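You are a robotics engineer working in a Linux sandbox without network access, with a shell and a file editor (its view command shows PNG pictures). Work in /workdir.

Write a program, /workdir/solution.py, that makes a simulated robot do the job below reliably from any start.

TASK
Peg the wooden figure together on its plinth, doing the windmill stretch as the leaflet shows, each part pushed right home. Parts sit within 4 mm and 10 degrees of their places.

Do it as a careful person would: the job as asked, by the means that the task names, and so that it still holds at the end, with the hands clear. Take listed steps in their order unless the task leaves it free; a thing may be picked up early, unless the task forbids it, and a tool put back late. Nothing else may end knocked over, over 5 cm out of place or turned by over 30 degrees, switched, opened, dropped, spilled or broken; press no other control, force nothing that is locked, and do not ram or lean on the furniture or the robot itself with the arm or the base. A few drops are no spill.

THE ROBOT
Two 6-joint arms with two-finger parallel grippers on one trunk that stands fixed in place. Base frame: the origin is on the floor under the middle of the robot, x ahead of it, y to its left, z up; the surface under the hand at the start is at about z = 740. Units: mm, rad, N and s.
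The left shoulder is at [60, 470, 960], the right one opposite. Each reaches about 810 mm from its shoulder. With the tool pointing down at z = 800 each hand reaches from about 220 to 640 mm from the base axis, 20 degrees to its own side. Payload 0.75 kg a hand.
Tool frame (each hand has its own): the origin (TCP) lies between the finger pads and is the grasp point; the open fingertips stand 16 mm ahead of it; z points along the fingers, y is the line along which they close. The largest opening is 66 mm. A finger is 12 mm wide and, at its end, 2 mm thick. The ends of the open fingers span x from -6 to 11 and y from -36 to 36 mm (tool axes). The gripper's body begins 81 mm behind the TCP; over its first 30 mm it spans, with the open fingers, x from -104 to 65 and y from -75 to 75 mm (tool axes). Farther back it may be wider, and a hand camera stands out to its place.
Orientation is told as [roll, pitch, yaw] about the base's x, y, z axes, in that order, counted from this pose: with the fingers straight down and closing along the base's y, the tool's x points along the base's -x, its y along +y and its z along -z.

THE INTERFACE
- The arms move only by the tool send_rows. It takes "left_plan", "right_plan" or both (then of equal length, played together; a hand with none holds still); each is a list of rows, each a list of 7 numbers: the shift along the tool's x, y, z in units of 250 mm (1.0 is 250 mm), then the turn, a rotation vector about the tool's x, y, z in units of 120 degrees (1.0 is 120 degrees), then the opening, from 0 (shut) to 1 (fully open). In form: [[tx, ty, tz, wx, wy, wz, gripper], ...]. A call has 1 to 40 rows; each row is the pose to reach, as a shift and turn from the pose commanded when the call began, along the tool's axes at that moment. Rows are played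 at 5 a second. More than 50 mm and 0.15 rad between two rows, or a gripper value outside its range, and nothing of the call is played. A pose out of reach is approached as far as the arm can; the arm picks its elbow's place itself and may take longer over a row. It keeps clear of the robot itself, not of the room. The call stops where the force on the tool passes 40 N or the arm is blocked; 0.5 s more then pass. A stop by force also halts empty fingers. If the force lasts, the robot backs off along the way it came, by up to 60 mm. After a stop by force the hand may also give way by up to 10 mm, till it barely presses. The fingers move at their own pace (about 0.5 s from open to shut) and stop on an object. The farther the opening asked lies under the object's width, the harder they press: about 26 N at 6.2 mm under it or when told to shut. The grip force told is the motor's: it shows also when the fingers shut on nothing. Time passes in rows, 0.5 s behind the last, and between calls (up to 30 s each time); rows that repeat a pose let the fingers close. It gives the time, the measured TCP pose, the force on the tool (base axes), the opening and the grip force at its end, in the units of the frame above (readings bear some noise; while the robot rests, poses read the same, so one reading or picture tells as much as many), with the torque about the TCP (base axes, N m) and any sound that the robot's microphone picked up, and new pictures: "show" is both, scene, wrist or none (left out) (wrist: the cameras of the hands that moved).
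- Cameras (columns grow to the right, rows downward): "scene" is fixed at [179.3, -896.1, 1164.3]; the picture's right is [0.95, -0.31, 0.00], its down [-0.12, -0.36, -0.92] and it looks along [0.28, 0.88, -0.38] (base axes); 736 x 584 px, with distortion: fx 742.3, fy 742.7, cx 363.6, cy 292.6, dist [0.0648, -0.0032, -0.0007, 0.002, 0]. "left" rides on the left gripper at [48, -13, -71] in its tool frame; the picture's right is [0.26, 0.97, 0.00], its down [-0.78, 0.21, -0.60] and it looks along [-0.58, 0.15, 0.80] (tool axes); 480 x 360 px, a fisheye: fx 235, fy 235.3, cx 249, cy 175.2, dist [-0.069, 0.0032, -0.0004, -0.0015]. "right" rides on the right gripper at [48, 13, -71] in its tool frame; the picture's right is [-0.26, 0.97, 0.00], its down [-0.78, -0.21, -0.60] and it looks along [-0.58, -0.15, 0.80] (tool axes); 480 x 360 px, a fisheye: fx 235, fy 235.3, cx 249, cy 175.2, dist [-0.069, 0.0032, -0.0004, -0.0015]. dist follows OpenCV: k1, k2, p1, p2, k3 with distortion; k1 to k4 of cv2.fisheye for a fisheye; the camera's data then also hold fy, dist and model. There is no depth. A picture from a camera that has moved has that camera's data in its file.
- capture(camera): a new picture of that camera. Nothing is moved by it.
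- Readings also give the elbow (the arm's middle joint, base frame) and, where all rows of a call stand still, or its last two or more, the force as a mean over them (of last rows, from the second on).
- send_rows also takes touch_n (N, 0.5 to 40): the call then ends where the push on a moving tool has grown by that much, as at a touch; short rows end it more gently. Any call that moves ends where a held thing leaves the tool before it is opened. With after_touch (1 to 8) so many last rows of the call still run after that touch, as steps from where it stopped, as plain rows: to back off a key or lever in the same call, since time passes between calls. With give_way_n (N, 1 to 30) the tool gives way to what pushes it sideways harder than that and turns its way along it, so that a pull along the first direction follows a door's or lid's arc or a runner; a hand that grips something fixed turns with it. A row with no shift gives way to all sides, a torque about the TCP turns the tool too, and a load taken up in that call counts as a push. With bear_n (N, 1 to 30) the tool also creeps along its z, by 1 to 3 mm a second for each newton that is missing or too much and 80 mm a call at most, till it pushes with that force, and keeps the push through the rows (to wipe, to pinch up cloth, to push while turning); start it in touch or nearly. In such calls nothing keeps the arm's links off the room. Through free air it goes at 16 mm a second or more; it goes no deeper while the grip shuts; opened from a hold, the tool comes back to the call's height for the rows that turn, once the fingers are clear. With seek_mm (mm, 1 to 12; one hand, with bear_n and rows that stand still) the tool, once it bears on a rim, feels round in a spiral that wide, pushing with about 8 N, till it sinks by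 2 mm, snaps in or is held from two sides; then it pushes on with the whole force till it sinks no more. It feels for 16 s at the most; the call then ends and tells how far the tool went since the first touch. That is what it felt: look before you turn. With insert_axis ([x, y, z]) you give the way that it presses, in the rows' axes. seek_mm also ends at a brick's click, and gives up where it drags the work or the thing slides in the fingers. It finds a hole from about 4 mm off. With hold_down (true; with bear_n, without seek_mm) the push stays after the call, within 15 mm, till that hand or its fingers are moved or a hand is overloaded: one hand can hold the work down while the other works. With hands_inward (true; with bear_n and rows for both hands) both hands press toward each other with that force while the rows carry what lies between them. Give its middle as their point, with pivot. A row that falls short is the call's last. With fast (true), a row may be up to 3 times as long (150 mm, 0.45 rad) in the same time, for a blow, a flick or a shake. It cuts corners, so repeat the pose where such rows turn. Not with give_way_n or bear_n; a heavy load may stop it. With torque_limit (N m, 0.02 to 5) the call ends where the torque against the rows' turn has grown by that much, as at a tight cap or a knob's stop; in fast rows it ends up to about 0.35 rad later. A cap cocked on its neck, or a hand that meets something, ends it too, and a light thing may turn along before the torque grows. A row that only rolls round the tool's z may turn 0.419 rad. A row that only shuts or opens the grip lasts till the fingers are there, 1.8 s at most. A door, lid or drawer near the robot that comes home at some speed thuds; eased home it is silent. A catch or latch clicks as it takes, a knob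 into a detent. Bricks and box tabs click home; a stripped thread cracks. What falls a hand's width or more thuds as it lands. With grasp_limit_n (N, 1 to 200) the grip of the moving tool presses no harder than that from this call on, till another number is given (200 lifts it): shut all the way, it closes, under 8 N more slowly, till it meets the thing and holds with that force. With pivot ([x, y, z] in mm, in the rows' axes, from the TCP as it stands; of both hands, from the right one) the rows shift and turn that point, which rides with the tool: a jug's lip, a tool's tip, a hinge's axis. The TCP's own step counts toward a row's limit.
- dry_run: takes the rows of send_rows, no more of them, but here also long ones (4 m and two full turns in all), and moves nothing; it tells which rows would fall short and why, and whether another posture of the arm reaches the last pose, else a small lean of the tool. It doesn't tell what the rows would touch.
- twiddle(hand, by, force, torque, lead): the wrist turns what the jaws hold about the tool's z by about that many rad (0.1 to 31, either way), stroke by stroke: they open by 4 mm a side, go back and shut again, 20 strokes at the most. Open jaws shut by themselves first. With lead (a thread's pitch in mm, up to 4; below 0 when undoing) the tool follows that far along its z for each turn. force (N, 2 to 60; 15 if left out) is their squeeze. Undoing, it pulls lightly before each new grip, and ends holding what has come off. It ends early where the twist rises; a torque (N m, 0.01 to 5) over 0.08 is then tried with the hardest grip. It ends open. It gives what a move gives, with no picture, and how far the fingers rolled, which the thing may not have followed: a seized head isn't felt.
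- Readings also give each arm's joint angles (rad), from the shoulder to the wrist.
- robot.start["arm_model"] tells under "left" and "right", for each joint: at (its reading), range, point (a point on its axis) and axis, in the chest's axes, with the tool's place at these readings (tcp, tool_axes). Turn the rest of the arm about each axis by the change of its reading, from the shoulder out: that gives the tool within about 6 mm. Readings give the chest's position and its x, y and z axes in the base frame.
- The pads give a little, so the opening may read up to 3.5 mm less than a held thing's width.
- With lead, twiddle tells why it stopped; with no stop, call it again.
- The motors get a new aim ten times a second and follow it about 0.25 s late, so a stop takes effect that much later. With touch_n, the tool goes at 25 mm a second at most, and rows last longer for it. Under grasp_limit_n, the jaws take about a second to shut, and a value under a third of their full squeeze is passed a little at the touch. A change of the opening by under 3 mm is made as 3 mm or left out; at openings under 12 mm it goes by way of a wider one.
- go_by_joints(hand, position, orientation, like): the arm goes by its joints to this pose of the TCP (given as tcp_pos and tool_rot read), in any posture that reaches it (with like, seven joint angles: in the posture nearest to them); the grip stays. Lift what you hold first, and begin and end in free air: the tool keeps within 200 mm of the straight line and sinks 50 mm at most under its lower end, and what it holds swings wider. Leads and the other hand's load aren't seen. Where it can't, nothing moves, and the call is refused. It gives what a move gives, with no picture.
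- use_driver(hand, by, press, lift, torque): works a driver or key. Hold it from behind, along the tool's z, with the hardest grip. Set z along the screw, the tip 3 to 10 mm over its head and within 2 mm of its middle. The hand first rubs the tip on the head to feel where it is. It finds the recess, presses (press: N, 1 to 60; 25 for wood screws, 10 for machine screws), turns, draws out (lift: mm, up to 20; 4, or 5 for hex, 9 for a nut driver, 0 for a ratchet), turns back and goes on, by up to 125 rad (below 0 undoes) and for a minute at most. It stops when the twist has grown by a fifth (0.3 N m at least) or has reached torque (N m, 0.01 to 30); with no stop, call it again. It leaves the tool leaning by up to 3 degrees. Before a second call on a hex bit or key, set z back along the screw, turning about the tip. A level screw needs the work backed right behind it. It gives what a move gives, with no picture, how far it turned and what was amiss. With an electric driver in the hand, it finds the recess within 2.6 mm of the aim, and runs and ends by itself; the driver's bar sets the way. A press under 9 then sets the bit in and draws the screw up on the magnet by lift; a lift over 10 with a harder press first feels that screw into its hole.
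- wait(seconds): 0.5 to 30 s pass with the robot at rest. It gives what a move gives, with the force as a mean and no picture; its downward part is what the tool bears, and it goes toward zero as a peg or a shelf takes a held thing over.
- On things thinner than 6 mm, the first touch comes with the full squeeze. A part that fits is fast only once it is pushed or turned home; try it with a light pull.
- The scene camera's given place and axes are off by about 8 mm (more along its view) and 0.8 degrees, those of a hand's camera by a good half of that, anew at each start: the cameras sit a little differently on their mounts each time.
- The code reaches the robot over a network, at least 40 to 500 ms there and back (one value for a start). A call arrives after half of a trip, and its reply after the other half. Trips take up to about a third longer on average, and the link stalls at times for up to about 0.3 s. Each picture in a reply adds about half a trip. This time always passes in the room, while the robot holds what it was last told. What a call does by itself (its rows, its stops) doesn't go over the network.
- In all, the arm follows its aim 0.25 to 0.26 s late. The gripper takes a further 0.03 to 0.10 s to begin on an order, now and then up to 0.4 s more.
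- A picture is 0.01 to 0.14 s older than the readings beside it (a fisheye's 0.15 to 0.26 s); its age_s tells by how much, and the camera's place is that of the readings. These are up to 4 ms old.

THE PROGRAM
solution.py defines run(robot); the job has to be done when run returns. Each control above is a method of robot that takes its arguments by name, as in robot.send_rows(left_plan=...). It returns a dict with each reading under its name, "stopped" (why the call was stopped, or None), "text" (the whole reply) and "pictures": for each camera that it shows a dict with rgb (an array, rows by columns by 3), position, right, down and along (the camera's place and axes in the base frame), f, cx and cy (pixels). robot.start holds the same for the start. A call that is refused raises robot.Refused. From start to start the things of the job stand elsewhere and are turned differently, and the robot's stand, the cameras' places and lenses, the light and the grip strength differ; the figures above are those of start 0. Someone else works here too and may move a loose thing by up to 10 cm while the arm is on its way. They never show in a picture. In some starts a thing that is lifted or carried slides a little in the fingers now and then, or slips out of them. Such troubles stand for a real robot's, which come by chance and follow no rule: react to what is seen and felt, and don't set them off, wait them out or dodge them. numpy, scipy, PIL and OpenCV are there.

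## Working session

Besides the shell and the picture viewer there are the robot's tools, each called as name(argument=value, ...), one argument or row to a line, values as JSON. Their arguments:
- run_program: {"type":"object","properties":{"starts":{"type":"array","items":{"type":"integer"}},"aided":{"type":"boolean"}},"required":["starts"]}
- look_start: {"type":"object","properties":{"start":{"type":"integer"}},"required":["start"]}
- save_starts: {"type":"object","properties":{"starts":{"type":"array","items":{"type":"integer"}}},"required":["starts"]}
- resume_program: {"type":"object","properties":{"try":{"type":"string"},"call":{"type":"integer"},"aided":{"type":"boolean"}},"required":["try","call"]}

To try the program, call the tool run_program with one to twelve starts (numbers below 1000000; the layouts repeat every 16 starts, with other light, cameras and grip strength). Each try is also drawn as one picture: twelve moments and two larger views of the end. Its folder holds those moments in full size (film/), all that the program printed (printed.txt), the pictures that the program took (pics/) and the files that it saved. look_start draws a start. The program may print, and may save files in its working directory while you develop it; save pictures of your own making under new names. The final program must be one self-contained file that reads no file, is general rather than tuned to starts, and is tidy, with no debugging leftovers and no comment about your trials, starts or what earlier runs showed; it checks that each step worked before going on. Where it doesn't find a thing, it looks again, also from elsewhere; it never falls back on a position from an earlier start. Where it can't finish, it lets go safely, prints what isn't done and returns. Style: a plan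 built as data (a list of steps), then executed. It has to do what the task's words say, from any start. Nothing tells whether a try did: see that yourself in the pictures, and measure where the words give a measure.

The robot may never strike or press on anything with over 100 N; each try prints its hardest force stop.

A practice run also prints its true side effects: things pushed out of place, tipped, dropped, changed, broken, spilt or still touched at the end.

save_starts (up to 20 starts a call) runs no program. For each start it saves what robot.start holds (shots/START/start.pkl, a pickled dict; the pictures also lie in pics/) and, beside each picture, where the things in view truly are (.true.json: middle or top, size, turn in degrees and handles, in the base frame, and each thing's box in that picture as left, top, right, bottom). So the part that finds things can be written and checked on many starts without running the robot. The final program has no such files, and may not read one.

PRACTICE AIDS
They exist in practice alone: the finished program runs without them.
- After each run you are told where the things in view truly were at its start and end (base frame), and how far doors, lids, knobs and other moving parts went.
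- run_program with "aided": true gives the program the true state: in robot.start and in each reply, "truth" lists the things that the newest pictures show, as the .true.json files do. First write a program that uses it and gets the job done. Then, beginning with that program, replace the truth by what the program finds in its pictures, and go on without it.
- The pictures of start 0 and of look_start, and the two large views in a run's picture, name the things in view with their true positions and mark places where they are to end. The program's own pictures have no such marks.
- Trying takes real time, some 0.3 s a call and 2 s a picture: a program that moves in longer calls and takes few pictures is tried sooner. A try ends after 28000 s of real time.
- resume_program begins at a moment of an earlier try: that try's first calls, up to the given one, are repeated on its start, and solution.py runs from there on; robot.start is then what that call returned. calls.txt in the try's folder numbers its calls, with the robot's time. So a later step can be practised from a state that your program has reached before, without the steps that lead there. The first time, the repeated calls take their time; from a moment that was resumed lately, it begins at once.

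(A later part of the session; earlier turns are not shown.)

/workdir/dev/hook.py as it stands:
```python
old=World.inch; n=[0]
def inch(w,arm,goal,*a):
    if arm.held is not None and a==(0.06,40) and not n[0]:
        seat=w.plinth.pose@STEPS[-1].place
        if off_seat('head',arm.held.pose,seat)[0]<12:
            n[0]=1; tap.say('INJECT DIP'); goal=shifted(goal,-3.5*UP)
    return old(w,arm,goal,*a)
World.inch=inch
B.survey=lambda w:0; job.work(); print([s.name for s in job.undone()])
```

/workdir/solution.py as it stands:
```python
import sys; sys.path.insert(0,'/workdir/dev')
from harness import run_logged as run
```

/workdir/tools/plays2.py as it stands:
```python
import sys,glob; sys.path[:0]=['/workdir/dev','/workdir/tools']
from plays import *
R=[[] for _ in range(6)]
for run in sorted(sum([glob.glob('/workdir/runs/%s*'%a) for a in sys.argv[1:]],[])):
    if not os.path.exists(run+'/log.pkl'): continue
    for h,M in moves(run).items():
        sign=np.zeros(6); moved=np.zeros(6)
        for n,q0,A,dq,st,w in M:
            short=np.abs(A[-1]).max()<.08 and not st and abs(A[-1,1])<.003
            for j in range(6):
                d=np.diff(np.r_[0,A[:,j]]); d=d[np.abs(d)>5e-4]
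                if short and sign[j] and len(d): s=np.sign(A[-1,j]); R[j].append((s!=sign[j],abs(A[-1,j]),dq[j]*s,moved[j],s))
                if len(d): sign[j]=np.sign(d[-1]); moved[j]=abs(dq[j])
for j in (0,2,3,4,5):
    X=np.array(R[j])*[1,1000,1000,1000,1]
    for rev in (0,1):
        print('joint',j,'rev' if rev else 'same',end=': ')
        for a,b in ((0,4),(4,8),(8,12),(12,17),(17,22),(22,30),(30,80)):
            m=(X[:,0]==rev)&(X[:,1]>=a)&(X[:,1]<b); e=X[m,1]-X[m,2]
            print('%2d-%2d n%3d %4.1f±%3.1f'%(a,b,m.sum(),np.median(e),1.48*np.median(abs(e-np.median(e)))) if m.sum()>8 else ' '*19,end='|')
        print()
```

```bash
cd /workdir; rm dev/hook.py dev/resume.txt; cat tools/build.py; for f in geom cam kit belief arm world room holds find handle job; do awk -v f=$f 'length>120{print f":"NR": "$0}' dev/$f.py; done
```

```text
"""Concatenates the modules into one file."""
import re,sys,os
ORDER=['geom','cam','kit','belief','arm','world','room','holds','find','handle','job']
def build():
    out=[]
    for m in ORDER:
        p=f'/workdir/dev/{m}.py'
        if os.path.exists(p): out.append(re.sub(r'^from (%s) import \*\n+'%'|'.join(ORDER),'',open(p).read(),flags=re.M).strip('\n'))
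    return '\n\n\n'.join(out)+'\n'
if __name__=='__main__':
    s=build(); open('/workdir/dev/built.py','w').write(s)
    if 'final' in sys.argv: open('/workdir/solution.py','w').write(s)
    print(len(s.splitlines()),'lines')
geom:131:     """A union of lofts, as edge samples and a distance grid; a face seen at a lesser angle than grazing does not show."""
geom:191:         bare = np.flatnonzero((self.distance(self.points + 2.5 * normals) > 0.5) & (self.colours[:, 0] == self.colours[:, 1]))
cam:20:                     (HAIR, BLACK): 0.4, (BLACK, HAIR): 0.5, (NAVY, BLUE): 0.8, (NAVY, BLACK): 0.2, (BLUE, NAVY): 0.8}.items():
cam:200:         past = points[keep] + unit(points[keep] + 1.5 * across[keep] - eye) * 2 * thing.shape.radius + 1.5 * across[keep]
cam:227:         weight = self.worth / (1 + (miss / np.maximum(0.7 * self.leeway, sharpness * self.reach)) ** 2) ** 2 / (1 + self.reach ** 2 / 4)
kit:90: HOLES = {kind: np.array({'hip block': [(0, 33, 0), (0, -33, 0)], 'trunk': [(0, 0, 0), (100, 0, 60)]}.get(kind, [(0, 0, 0)]))
belief:41:         """Fits everything to the edges that the views show of the things, from a guess at the errors; gives the last traces."""
belief:48:             traces = [Trace(view, thing, blockers, link @ self.covariance @ link.T, reach) for view, thing, link in pairs]
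arm:95:                        balls_in((-104, 20), (-24, 24), (-137, -89), 24), balls_in((-32, 32), (-32, 32), (-225, -120), 32)])
arm:160:         """The posture with this shoulder angle that comes nearest to a tool frame, above all at the held part's hole."""
world:17:         self.cameras['scene'] = Thing(self.belief, 'camera', told_pose(robot.start['pictures']['scene']), doubt(8, 0.012))
world:49:                     points = finger.shape.points[np.abs(finger.shape.points[:, 2] - (low + high) / 2) <= (high - low) / 2]
world:66:             back = inverse(frame(pose[:3, 3] + steps[:, :3], Rotation.from_rotvec(steps[:, 3:]).as_matrix() @ pose[:3, :3]))
world:83:         scatter = np.sqrt(np.trace(link @ self.belief.covariance @ link.T)) / np.linalg.norm(self.plinth.middle - views[0].pose[:3, 3])
world:162:         """A short glide without the shoulder, whose friction is too coarse for it; gives by how far each joint trails its aim.
room:27:             room[near] = np.minimum(room[near], thing.shape.distance(local[near]) - np.broadcast_to(radii, near.shape)[near])
room:71:     return np.minimum(room_for(world, standing(world), points, radii), room_between(points, radii, others[0], other_radii) - 15)
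room:84:     """The level shifts that bring these points over the inner part of the board, where what falls stays on the table."""
room:118:     """The cost of going straight from each posture to each other one, the shoulder lifting no more overload than strain."""
room:122:         exposure = np.maximum(0, height - CRUISE) / 30 + np.linalg.norm(inward(world, at), axis=-1) * np.abs(height + 20) / 300
room:136:     """Corners of a clear joint path to the goal: above the parts, tight only near its ends, and easy on the shoulder."""
room:153:             fresh = np.clip(centres + rng.normal(size=centres.shape) * (0.3, 0.35, 0.4, 0.4, 0.4, 0.4), JOINT_LOW, JOINT_HIGH)
holds:42:     'pegged arm': (holds_at((0, 0, 66), 22, range(45, 106, 15), 60) + holds_at((0, 0, 114), 26, range(15, 76, 15), 60, 3)
holds:62:     holds = [Hold((0, 0, 0), width, tilt, np.inf, 0, flip, TIP) for tilt in range(-45, 46, 15) for flip in (False, True)]
holds:71:     'shoe': (holds_at((-2, 0, 10), 30, range(60, 301, 20), 0, pad=SHALLOW) + holds_by_peg(24, AROUND, (75, 90, 105, 120))
holds:78:                   + [hold for y in (-16, 16) for side in (-1, 1) for hold in holds_on_faces((10 * side, y, 17), 34, 90 + 90 * side)]),
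holds:94:     costs = 20 * np.maximum(0, 0.3 - margin) + 0.5 * np.abs(q[..., 0, 3]) + 0.2 * np.abs(q[..., 0, 5]) + 10 * toil * (1 + toil / 2)
holds:129:     room = np.concatenate([np.minimum(room_from(things, carry(shifted(some, 12 * UP), skin), 0), room_from(others, carry(some, foot), 0))
holds:137:     others = np.concatenate([carry(thing.pose, thinned(SKINS[thing.kind], 20)) for thing in things if thing is not world.board])
holds:168:     return plan_hold(world, part, things, HOLDS[part.kind] + RIGHTING_HOLDS[part.kind], rate, daring) if fallen else None
holds:185:     gains = (np.minimum(cdist(part.middle + SWEEP * ways, others).min(1), 90) - SWEEP * ways[:, 0] + rng.normal(0, 8, count)
holds:190:             R = rot_z(np.arctan2(y, x) + rng.normal(0, 0.5)) @ rot_y(-rng.uniform(0, 1.1)) @ DOWN @ rot_z(rng.normal(0, 0.7))
holds:195:             q = arm.joints_for(shifted(tool, np.r_[-BACK * R[:, 2:].T, -20 * R[:, 2:].T, np.outer((0, 0.5, 1), ways[i] * SWEEP)]))
find:26:                + cv2.filter2D(maps[1], -1, 2.0 * mat, borderType=cv2.BORDER_CONSTANT)) / (np.abs(green).sum() + 2 * mat.sum())
find:39: PAINTS = {kind: [colour for colour in TINTS if (colours == colour).mean() > 0.2] for kind, (_, _, colours) in SPECKS.items()}
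find:43:     """How much each pixel of some views speaks for a part of each colour, in percent, given the things that are known."""
find:127:     spots = np.dstack(np.meshgrid(np.arange(-230, 310, 6), np.arange(-450, 451, 6), 0)) + heights[:, None, None, None] * UP
find:170:     return max([trace_alone(views, part.kind, guess, doubt(2.5, 0.06), known, 16) for guess in guesses], key=lambda found: found[1])
find:194:         spots = np.array([(x, arm.side * y, z) for x, y in ((290, 470), (280, 560), (240, 630), (280, 380)) for z in (1040, 1130)])
find:198:         targets = [(x, y, z) for x in (-100, 25, 150) for y in (-250, -100, 0, 100, 250) for z in (20, 20 + 200 * (y == 0))]
find:208:     heading, tilt, reach = (a.ravel() for a in np.meshgrid(np.radians(np.arange(0, 360, 15)), np.radians([15, 28, 40, 50]),
find:329:         views += look_over(world, arm, carry(world.board.pose, [(x, arm.side * y, 20) for x, y in ((-30, 0), (-40, 190), (50, 190))]))
handle:128:     """Carries the held part over the pose that goal() gives, turned about its hole as suits the arm; gives that turn."""
handle:130:     _, best = stance(world, standing(world), arm, part.kind, holding(part, goal() @ spins), arm.opening + 12, way, daring=1)
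handle:290:     """How far the holes of such a part stand proud of their pegs' feet, how far aside, and by how many radians it leans."""
job:57:         used = [thing for thing in world.loose() if thing.kind != step.kind and thing.kind in [each.kind for each in earlier]]
job:85:         _, legs = min([plan_carry(world, part, seat, standing(world, part)) for part in parts], key=lambda plan: plan[0])
job:90:                     or plan_righting(world, part, standing(world, part), 0.4) or plan_shove(world, part, standing(world, part)))
job:116:         poses, edges = zip(trace_alone(views, part.kind, seat, doubt(0.7, 0.007), known), refit(world, views, part, guesses))
job:175:         """Brings home the lowest part that stands proud, or else the leaning figure by a part that it holds together well by."""
job:182:             leg = plan_hold(world, self.built[step], standing(world, self.built[step]), HOLDS[step.kind], lambda hold: hold.cost)
job:221:         return len(self.troubles) > MOST_TROUBLES or any(self.troubles.count(each) > MOST_REPEATS for each in self.troubles)
```

```bash
cd /workdir; sed -n 1,235p dev/geom.py; sed -n 1,187p dev/cam.py
```

```text
import copy

import cv2
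import numpy as np
from scipy import ndimage
from scipy.sparse.csgraph import dijkstra
from scipy.spatial.distance import cdist
from scipy.spatial.transform import Rotation


# ---------------------------------------------------------------- frames

def unit(v):
    v = np.asarray(v, float)
    return v / np.maximum(np.linalg.norm(v, axis=-1, keepdims=True), 1e-12)


def slant(v):
    """The angle between a unit vector and the vertical."""
    return np.arctan2(np.hypot(v[0], v[1]), v[2])


def turn(vector):
    return cv2.Rodrigues(np.asarray(vector, float))[0]


def turn_of(R):
    return Rotation.from_matrix(R[:3, :3]).as_rotvec()


def spun(angle, i, j):
    """The rotations by these angles that take axis i toward axis j."""
    R = np.zeros(np.shape(angle) + (3, 3))
    R[..., 3 - i - j, 3 - i - j] = 1
    R[..., i, i] = R[..., j, j] = np.cos(angle)
    R[..., j, i], R[..., i, j] = np.sin(angle), -np.sin(angle)
    return R


def rot_x(angle):
    return spun(angle, 1, 2)


def rot_y(angle):
    return spun(angle, 2, 0)


def rot_z(angle):
    return spun(angle, 0, 1)


def frame(p=(0, 0, 0), R=np.eye(3)):
    T = np.zeros(np.broadcast_shapes(np.shape(p)[:-1], np.shape(R)[:-2]) + (4, 4))
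    T[..., :3, :3], T[..., :3, 3], T[..., 3, 3] = R, p, 1
    return T


def inverse(T):
    return np.linalg.inv(T)


def carry(T, points):
    """The points, given in frame T, in outer axes; a stack of frames gives a stack of sets of points."""
    moved = np.asarray(points, float) @ np.swapaxes(T[..., :3, :3], -1, -2)
    return moved + (T[..., None, :3, 3] if moved.ndim > T.ndim - 1 else T[..., :3, 3])


def shifted(T, shift):
    return frame(T[..., :3, 3] + shift, T[..., :3, :3])


def nudged(T, step):
    """T shifted by step[:3] and turned about its own origin by step[3:], in outer axes."""
    return frame(T[..., :3, 3] + step[:3], turn(step[3:]) @ T[..., :3, :3])


def gap(T, S):
    """The step that nudges S into T."""
    return np.r_[T[:3, 3] - S[:3, 3], turn_of(T[:3, :3] @ S[:3, :3].T)]


def lever(arm):
    """Turns the nudge of a frame into the nudge of another that rides on it this far away."""
    A = np.eye(6)
    A[:3, 3:] = np.cross(np.eye(3), arm).T
    return A


# ---------------------------------------------------------------- shapes

GREEN, WHITE, WOOD, BLACK, BLUE, NAVY, BROWN, HAIR = range(8)


def oval(a, b, power=2.0, at=(0, 0), count=32):
    t = np.arange(count) * 2 * np.pi / count
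    c, s = np.cos(t), np.sin(t)
    r = (np.abs(c) ** power + np.abs(s) ** power) ** (-1 / power)
    return np.c_[at[0] + a * r * c, at[1] + b * r * s]


def oblong(a, b, at=(0, 0)):
    return np.array([[a, b], [-a, b], [-a, -b], [a, -b]], float) + at


class Loft:
    """A solid through flat outlines stacked along the z of its own frame."""

    def __init__(self, levels, outlines, colours, place=np.eye(4)):
        self.levels, self.outlines = np.array(levels, float), np.array(outlines, float)
        self.colours = np.broadcast_to(colours, len(levels) - 1)
        self.place = place


def lathe(profile, colours, place=np.eye(4), count=32):
    return Loft([z for z, _ in profile], [oval(r, r, count=count) for _, r in profile], colours, place)


def block(a, b, low, high, colour, at=(0, 0)):
    return Loft([low, high], [oblong(a, b, at)] * 2, colour)


def spread(a, b, spacing):
    """Points along the segments a-b, and the segment that each belongs to."""
    n = np.maximum(1, np.round(np.linalg.norm(b - a, axis=1) / spacing)).astype(int)
    index = np.repeat(np.arange(len(a)), n)
    t = (np.arange(len(index)) - np.repeat(np.cumsum(n) - n, n) + 0.5) / n[index]
    return a[index] + (b - a)[index] * t[:, None], index


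class Shape:
    """A union of lofts, as edge samples and a distance grid; a face seen at a lesser angle than grazing does not show."""

    def __init__(self, lofts, spacing=2.0, cell=1.0, grazing=0.0):
        self.lofts, self.cell, self.grazing = lofts, cell, grazing
        a, b, normals, colours = (np.concatenate(x) for x in zip(*map(self._edges, lofts)))
        self.points, index = spread(a, b, spacing)
        self.normals, self.colours, self.tangents = normals[index], colours[index], unit(b - a)[index]
        self.low, self.high = a.min(0), a.max(0)
        self.centre = (self.low + self.high) / 2
        self.radius = np.linalg.norm(a - self.centre, axis=1).max()
        self._grid = None

    @staticmethod
    def _edges(loft):
        m, k = loft.outlines.shape[:2]
        ring = np.dstack([loft.outlines, np.repeat(loft.levels[:, None], k, 1)])
        after = np.roll(ring, -1, 1)
        side = unit(np.cross(after[1:] - ring[:-1], ring[1:] - after[:-1]))
        cap = np.tile([0, 0, 1.0], (1, k, 1))
        faces = np.concatenate([-cap, side, cap])
        paint = np.repeat(np.r_[loft.colours[0], loft.colours, loft.colours[-1]][:, None], k, 1)
        a = np.concatenate([ring, ring[:-1]]).reshape(-1, 3)
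        b = np.concatenate([after, ring[1:]]).reshape(-1, 3)
        normals = np.stack([np.concatenate([faces[:-1], np.roll(side, 1, 1)]),
                            np.concatenate([faces[1:], side])], 2).reshape(-1, 2, 3)
        colours = np.stack([np.concatenate([paint[:-1], paint[1:-1]]),
                            np.concatenate([paint[1:], paint[1:-1]])], 2).reshape(-1, 2)
        return carry(loft.place, a), carry(loft.place, b), normals @ loft.place[:3, :3].T, colours

    def _build_grid(self):
        self.corner = self.low - 12 * self.cell
        size = np.ceil((self.high - self.low) / self.cell).astype(int) + 25
        solid = np.zeros(size, bool)
        for loft in self.lofts:
            ends = (self._edges(loft)[0] - self.corner) / self.cell
            cells = np.mgrid[tuple(slice(int(a), int(b) + 2) for a, b in zip(ends.min(0), ends.max(0)))].reshape(3, -1)
            p = carry(inverse(loft.place), cells.T * self.cell + self.corner)
            inside = (p[:, 2] >= loft.levels[0]) & (p[:, 2] <= loft.levels[-1])
            corners = loft.outlines.transpose(1, 2, 0)
            x0, y0 = (np.interp(p[:, 2], loft.levels, c) for c in corners[-1])
            for corner in corners:
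                x1, y1 = (np.interp(p[:, 2], loft.levels, c) for c in corner)
                inside &= (x1 - x0) * (p[:, 1] - y0) >= (y1 - y0) * (p[:, 0] - x0)
                x0, y0 = x1, y1
            solid[tuple(cells[:, inside])] = True
        self._grid = np.float32(ndimage.distance_transform_edt(~solid) - 0.5) * self.cell
        self._grid[solid] = (0.5 - ndimage.distance_transform_edt(solid)[solid]) * self.cell

    def distance(self, points):
        """Signed distance of points (own frame) from the surface; rough when far outside."""
        if self._grid is None:
            self._build_grid()
        at = (points - self.corner) / self.cell
        held = np.clip(at, 0, np.array(self._grid.shape) - 1)
        i = np.rint(held).astype(int)
        return self._grid[i[..., 0], i[..., 1], i[..., 2]] + np.linalg.norm(at - held, axis=-1) * self.cell * 0.7

    def specks(self, count):
        """About this many points spread over the visible surface, with their normals and colours."""
        normals = unit(self.normals.sum(1))
        bare = np.flatnonzero((self.distance(self.points + 2.5 * normals) > 0.5) & (self.colours[:, 0] == self.colours[:, 1]))
        chosen, far = [], np.full(len(bare), np.inf)
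        for _ in range(count):
            chosen.append(bare[np.argmax(far)])
            far = np.minimum(far, np.linalg.norm(self.points[bare] - self.points[chosen[-1]], axis=1))
        return self.points[chosen], normals[chosen], self.colours[chosen, 0]

    def hides(self, points, eye, depth=0.4):
        """Which points (own frame) this shape hides from the eye."""
        ray = eye - points
        length = np.linalg.norm(ray, axis=1)
        ray = ray / length[:, None]
        with np.errstate(divide='ignore', invalid='ignore'):
            t0, t1 = (self.low - points) / ray, (self.high - points) / ray
        enter = np.maximum(np.nanmax(np.minimum(t0, t1), 1), 1.5 * self.cell)
        leave = np.minimum(np.nanmin(np.maximum(t0, t1), 1), length)
        hidden = np.zeros(len(points), bool)
        live = np.flatnonzero(enter < leave)
        t = enter[live]
        while len(live):
            d = self.distance(points[live] + ray[live] * t[:, None])
            hit = d < -depth * self.cell
            hidden[live[hit]] = True
            t = t + np.maximum(d, 1.5 * self.cell)
            go_on = ~hit & (t < leave[live])
            live, t = live[go_on], t[go_on]
        return hidden

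    def outline(self, eye):
        """Edge samples that show as an outline or a change of colour from the eye (own frame).

        Gives their indices, the way across each edge, and the colours behind and beyond it (-1: anything).
        """
        ray = unit(eye - self.points)
        facing = np.einsum('nij,nj->ni', self.normals, ray) - self.grazing
        rim = facing[:, 0] * facing[:, 1] < 0
        seam = (facing > 0.12 - self.grazing).all(1) & (self.colours[:, 0] != self.colours[:, 1])
        i = np.flatnonzero(rim | seam)
        facing, normals, rim = facing[i], self.normals[i], rim[i]
        across = unit(np.cross(self.tangents[i], ray[i]))
        outward = np.einsum('nij,ni->nj', normals, np.abs(facing[:, ::-1]))
        onward = np.cross(normals[:, 1], self.tangents[i])
        across *= np.sign(np.einsum('ni,ni->n', across, np.where(rim[:, None], outward, onward)))[:, None]
        behind = np.where(rim & (facing[:, 1] > 0), self.colours[i, 1], self.colours[i, 0])
        return i, across, behind, np.where(rim, -1, self.colours[i, 1])
from geom import *

# ---------------------------------------------------------------- pictures

# Log brightness, red against blue and greenness of each material, counted from the kit board's green.
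TINT_AXES = np.array([[1 / 3, 1 / 3, 1 / 3], [1, 0, -1], [-0.5, 1, -0.5]], np.float32)
TINTS = {
    GREEN: ((-0.05, 0.00, 0.000), (0.30, 0.06, 0.030)),
    WHITE: ((0.45, 0.08, -0.110), (0.25, 0.06, 0.028)),
    WOOD: ((0.05, 0.60, -0.030), (0.35, 0.17, 0.035)),
    BLACK: ((-0.90, 0.03, -0.110), (0.38, 0.07, 0.028)),
    BLUE: ((-0.05, -0.72, -0.080), (0.35, 0.19, 0.035)),
    NAVY: ((-0.60, -0.44, -0.200), (0.38, 0.15, 0.035)),
    BROWN: ((-0.50, 0.52, -0.110), (0.35, 0.15, 0.040)),
    HAIR: ((-0.68, 0.30, -0.150), (0.33, 0.09, 0.030)),
}
# What each material may pass for in shadow or in bright light.
AKIN = np.eye(len(TINTS), dtype=np.float32)
for pair, share in {(WOOD, BROWN): 0.9, (WOOD, HAIR): 0.4, (BROWN, WOOD): 0.8, (BROWN, HAIR): 0.8, (HAIR, BROWN): 0.7,
                    (HAIR, BLACK): 0.4, (BLACK, HAIR): 0.5, (NAVY, BLUE): 0.8, (NAVY, BLACK): 0.2, (BLUE, NAVY): 0.8}.items():
    AKIN[pair] = share


def sample(image, pixels):
    pixels = pixels.astype(np.float32)
    return cv2.remap(image, pixels[..., 0], pixels[..., 1], cv2.INTER_LINEAR, borderMode=cv2.BORDER_REPLICATE)


def peak(tints, guess, windows):
    """The middle of the crowd of tints about the guess, sought in ever narrower windows; the guess if there is none."""
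    for window in windows:
        near = (np.abs(tints - guess) < window).all(1)
        if near.sum() > 400:
            guess = np.median(tints[near], 0)
    return np.array(guess)


def told_pose(picture):
    u, _, vt = np.linalg.svd(np.column_stack([picture[k] for k in ('right', 'down', 'along')]))
    return frame(picture['position'], u @ vt)


class View:
    """A picture with its lens and the camera's frame (x right, y down, z along)."""

    STEP = [0.2, 0.4, 0.4, 0, -0.4, -0.4, -0.2]

    def __init__(self, picture, camera, green=None):
        self.camera, self.pose = camera, camera.pose
        self.smooth = cv2.GaussianBlur(np.asarray(picture['rgb'], np.float32), (0, 0), 0.7)
        self.fisheye = picture.get('model') == 'fisheye'
        self.focal = np.array([picture['f'], picture.get('fy', picture['f'])], float)
        self.middle = np.array([picture['cx'], picture['cy']], float)
        self.dist = np.r_[picture.get('dist', []), np.zeros(5)]
        height, width = self.smooth.shape[:2]
        self.clear = np.zeros((height, width), np.uint8)
        self.clear[3:-3, 3:-3] = 1
        if self.fisheye:
            y, x = np.ogrid[:height, :width]
            self.clear[np.hypot(x - self.middle[0], y - self.middle[1]) > 0.96 * self.focal[0]] = 0
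        self._classify(green)

    def _classify(self, green):
        tint = np.log(self.smooth + 10) @ TINT_AXES.T
        self.green = green
        if green is None:
            pool = tint[::2, ::2][self.clear[::2, ::2] > 0]
            grey = peak(pool, (5.1, 0.12, 0.024), [(0.8, 0.25, 0.045), (0.8, 0.15, 0.03), (0.8, 0.1, 0.03)])
            self.green = peak(pool, (4.65, grey[1] - 0.05, grey[2] + 0.104), [(0.8, 0.15, 0.04), (0.8, 0.1, 0.04)])
        tint -= self.green.astype(np.float32)
        odds = np.empty((len(TINTS), *tint.shape[:2]), np.float32)
        for colour, (mean, deviation) in TINTS.items():
            far = np.square((tint - np.float32(mean)) / np.float32(deviation)).sum(-1)
            odds[colour] = (1 + far / 6) ** -4.5 * (3e-4 / np.prod(deviation)) ** 0.5
        odds *= 255 / (odds.sum(0) + 3e-4)
        self._chance = np.rint(odds, out=odds).astype(np.uint8)

    def chance(self, rows=slice(None), columns=slice(None)):
        """How likely these pixels are to show each of the materials."""
        return self._chance[:, rows, columns] / np.float32(255)

    def lens(self, p):
        x, y, z = p[..., 0], p[..., 1], p[..., 2]
        k = self.dist
        if self.fisheye:
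            r = np.maximum(np.hypot(x, y), 1e-9)
            t = np.minimum(np.arctan2(r, z), 1.6)
            s = t * t
            scale = t * (1 + s * (k[0] + s * (k[1] + s * (k[2] + s * k[3])))) / r
            u, v = x * scale, y * scale
        else:
            z = np.maximum(z, 1e-3)
            x, y = np.clip(x / z, -1.5, 1.5), np.clip(y / z, -1.5, 1.5)
            s = x * x + y * y
            scale = 1 + s * (k[0] + s * (k[1] + s * k[4]))
            u = x * scale + 2 * k[2] * x * y + k[3] * (s + 2 * x * x)
            v = y * scale + k[2] * (s + 2 * y * y) + 2 * k[3] * x * y
        return np.stack([u, v], -1) * self.focal + self.middle

    def project(self, points):
        return self.lens((points - self.pose[:3, 3]) @ self.pose[:3, :3])

    def rays(self, pixels):
        K = np.array([[self.focal[0], 0, self.middle[0]], [0, self.focal[1], self.middle[1]], [0, 0, 1]])
        pixels = np.asarray(pixels, float).reshape(-1, 1, 2)
        if self.fisheye:
            flat = cv2.fisheye.undistortPoints(pixels, K, self.dist[:4])
        else:
            flat = cv2.undistortPoints(pixels, K, self.dist[:5])
        return unit(np.c_[flat[:, 0], np.ones(len(flat))]) @ self.pose[:3, :3].T

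    def cells(self, pixels):
        """Row and column of the pixels; those outside the picture fall on its masked border."""
        height, width = self.clear.shape
        return (np.clip(np.rint(pixels[..., 1]), 0, height - 1).astype(int),
                np.clip(np.rint(pixels[..., 0]), 0, width - 1).astype(int))

    def shows(self, pixels):
        return self.clear[self.cells(pixels)] > 0

    def covers(self, thing):
        """Whether the thing may lie within the picture's cone."""
        way = thing.middle - self.pose[:3, 3]
        far = np.linalg.norm(way)
        if far < thing.shape.radius:
            return True
        return np.arccos(way @ self.pose[:3, 2] / far) - np.arcsin(thing.shape.radius / far) < 1.0

    def mask(self, points, margin):
        """Takes the hull of these points' images out of the picture."""
        hull = cv2.convexHull(np.rint(self.project(points)).astype(np.int32))
        cv2.fillConvexPoly(self.clear, hull, 0)
        cv2.polylines(self.clear, [hull], True, 0, 2 * margin + 1)

    def mask_balls(self, balls):
        for centre, radius in zip((balls[:, :3] - self.pose[:3, 3]) @ self.pose[:3, :3], balls[:, 3]):
            far = np.linalg.norm(centre)
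            if centre[2] > 0.3 * far > 0.3 * radius:
                size = 1.15 * self.focal[0] * np.arcsin(radius / far) + 2
                cv2.circle(self.clear, tuple(np.rint(self.lens(centre)).astype(int).tolist()), int(size), 0, -1)

    def slope(self, points, normals):
        """How far the points' images move along their normals for each millimetre that they move."""
        moved = self.project(points[:, None] + np.r_[np.zeros((1, 3)), np.eye(3) * 0.01])
        return np.einsum('nij,nj->ni', moved[:, 1:] - moved[:, :1], normals) * 100

    def find_edges(self, pixels, normals, behind, beyond, reach):
        """Looks along each normal for the change from one colour to the other; gives offsets and their worth."""
        steps = np.arange(-reach - 4, reach + 5)
        line = pixels[:, None] + normals[:, None] * steps[:, None]
        rows, columns = self.cells(line)
        clear = self.clear[rows, columns].astype(np.float32)
        change, plain, each = 0, self.chance(rows, columns), np.arange(len(pixels))
        for chance in (plain, np.tensordot(AKIN, plain, 1)):
            own = chance[behind, each]
            own = np.where((beyond >= 0)[:, None], (own - chance[beyond, each]) * 0.65, own)
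            change = np.maximum(change, ndimage.correlate1d(own, self.STEP, axis=1))
        ground = plain[GREEN] * ((beyond < 0) & (behind != GREEN))[:, None]
        change = np.maximum(change, ndimage.correlate1d(-ground, self.STEP, axis=1))
        change *= ndimage.minimum_filter1d(clear, 7, axis=1)
        best = 4 + np.argmax((change * np.exp(-0.7 * (steps / (reach + 1)) ** 2))[:, 4:-4], 1)
        worth = change[each, best]
        offset = steps[best].astype(float)
        fine = np.arange(-3, 3.1, 0.5)
        for _ in range(3):
            strip = sample(self.smooth, pixels[:, None] + normals[:, None] * (offset[:, None] + fine)[..., None])
            step = strip[:, 10] - strip[:, 2]
            rise = np.maximum(np.einsum('nkc,nc->nk', strip[:, 2:] - strip[:, :-2], step), 0) ** 2
            rise *= np.exp(-0.5 * (fine[1:-1] / 1.8) ** 2)
            offset += np.clip(1.3 * (rise @ fine[1:-1]) / (rise.sum(1) + 1e-6), -1, 1)
        worth = np.clip((worth - 0.15) * 2, 0, 1) * np.clip((np.linalg.norm(step, axis=1) - 5) / 20, 0, 1)
        return offset, worth * (np.abs(offset - steps[best]) < 2.2)


def unhidden(view, points, blockers):
    """Which of the points the view has in plain sight."""
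    eye = view.pose[:3, 3]
    seen = np.flatnonzero(view.shows(view.project(points)))
    for blocker in blockers:
        ray, middle = points[seen] - eye, blocker.middle - eye
        along = np.clip(ray @ middle / np.square(ray).sum(1), 0, 1)
        near = np.flatnonzero(np.square(ray * along[:, None] - middle).sum(1) < blocker.shape.radius ** 2)
        if len(near):
            seen = np.delete(seen, near[blocker.hides(points[seen[near]], eye)])
    return seen
```

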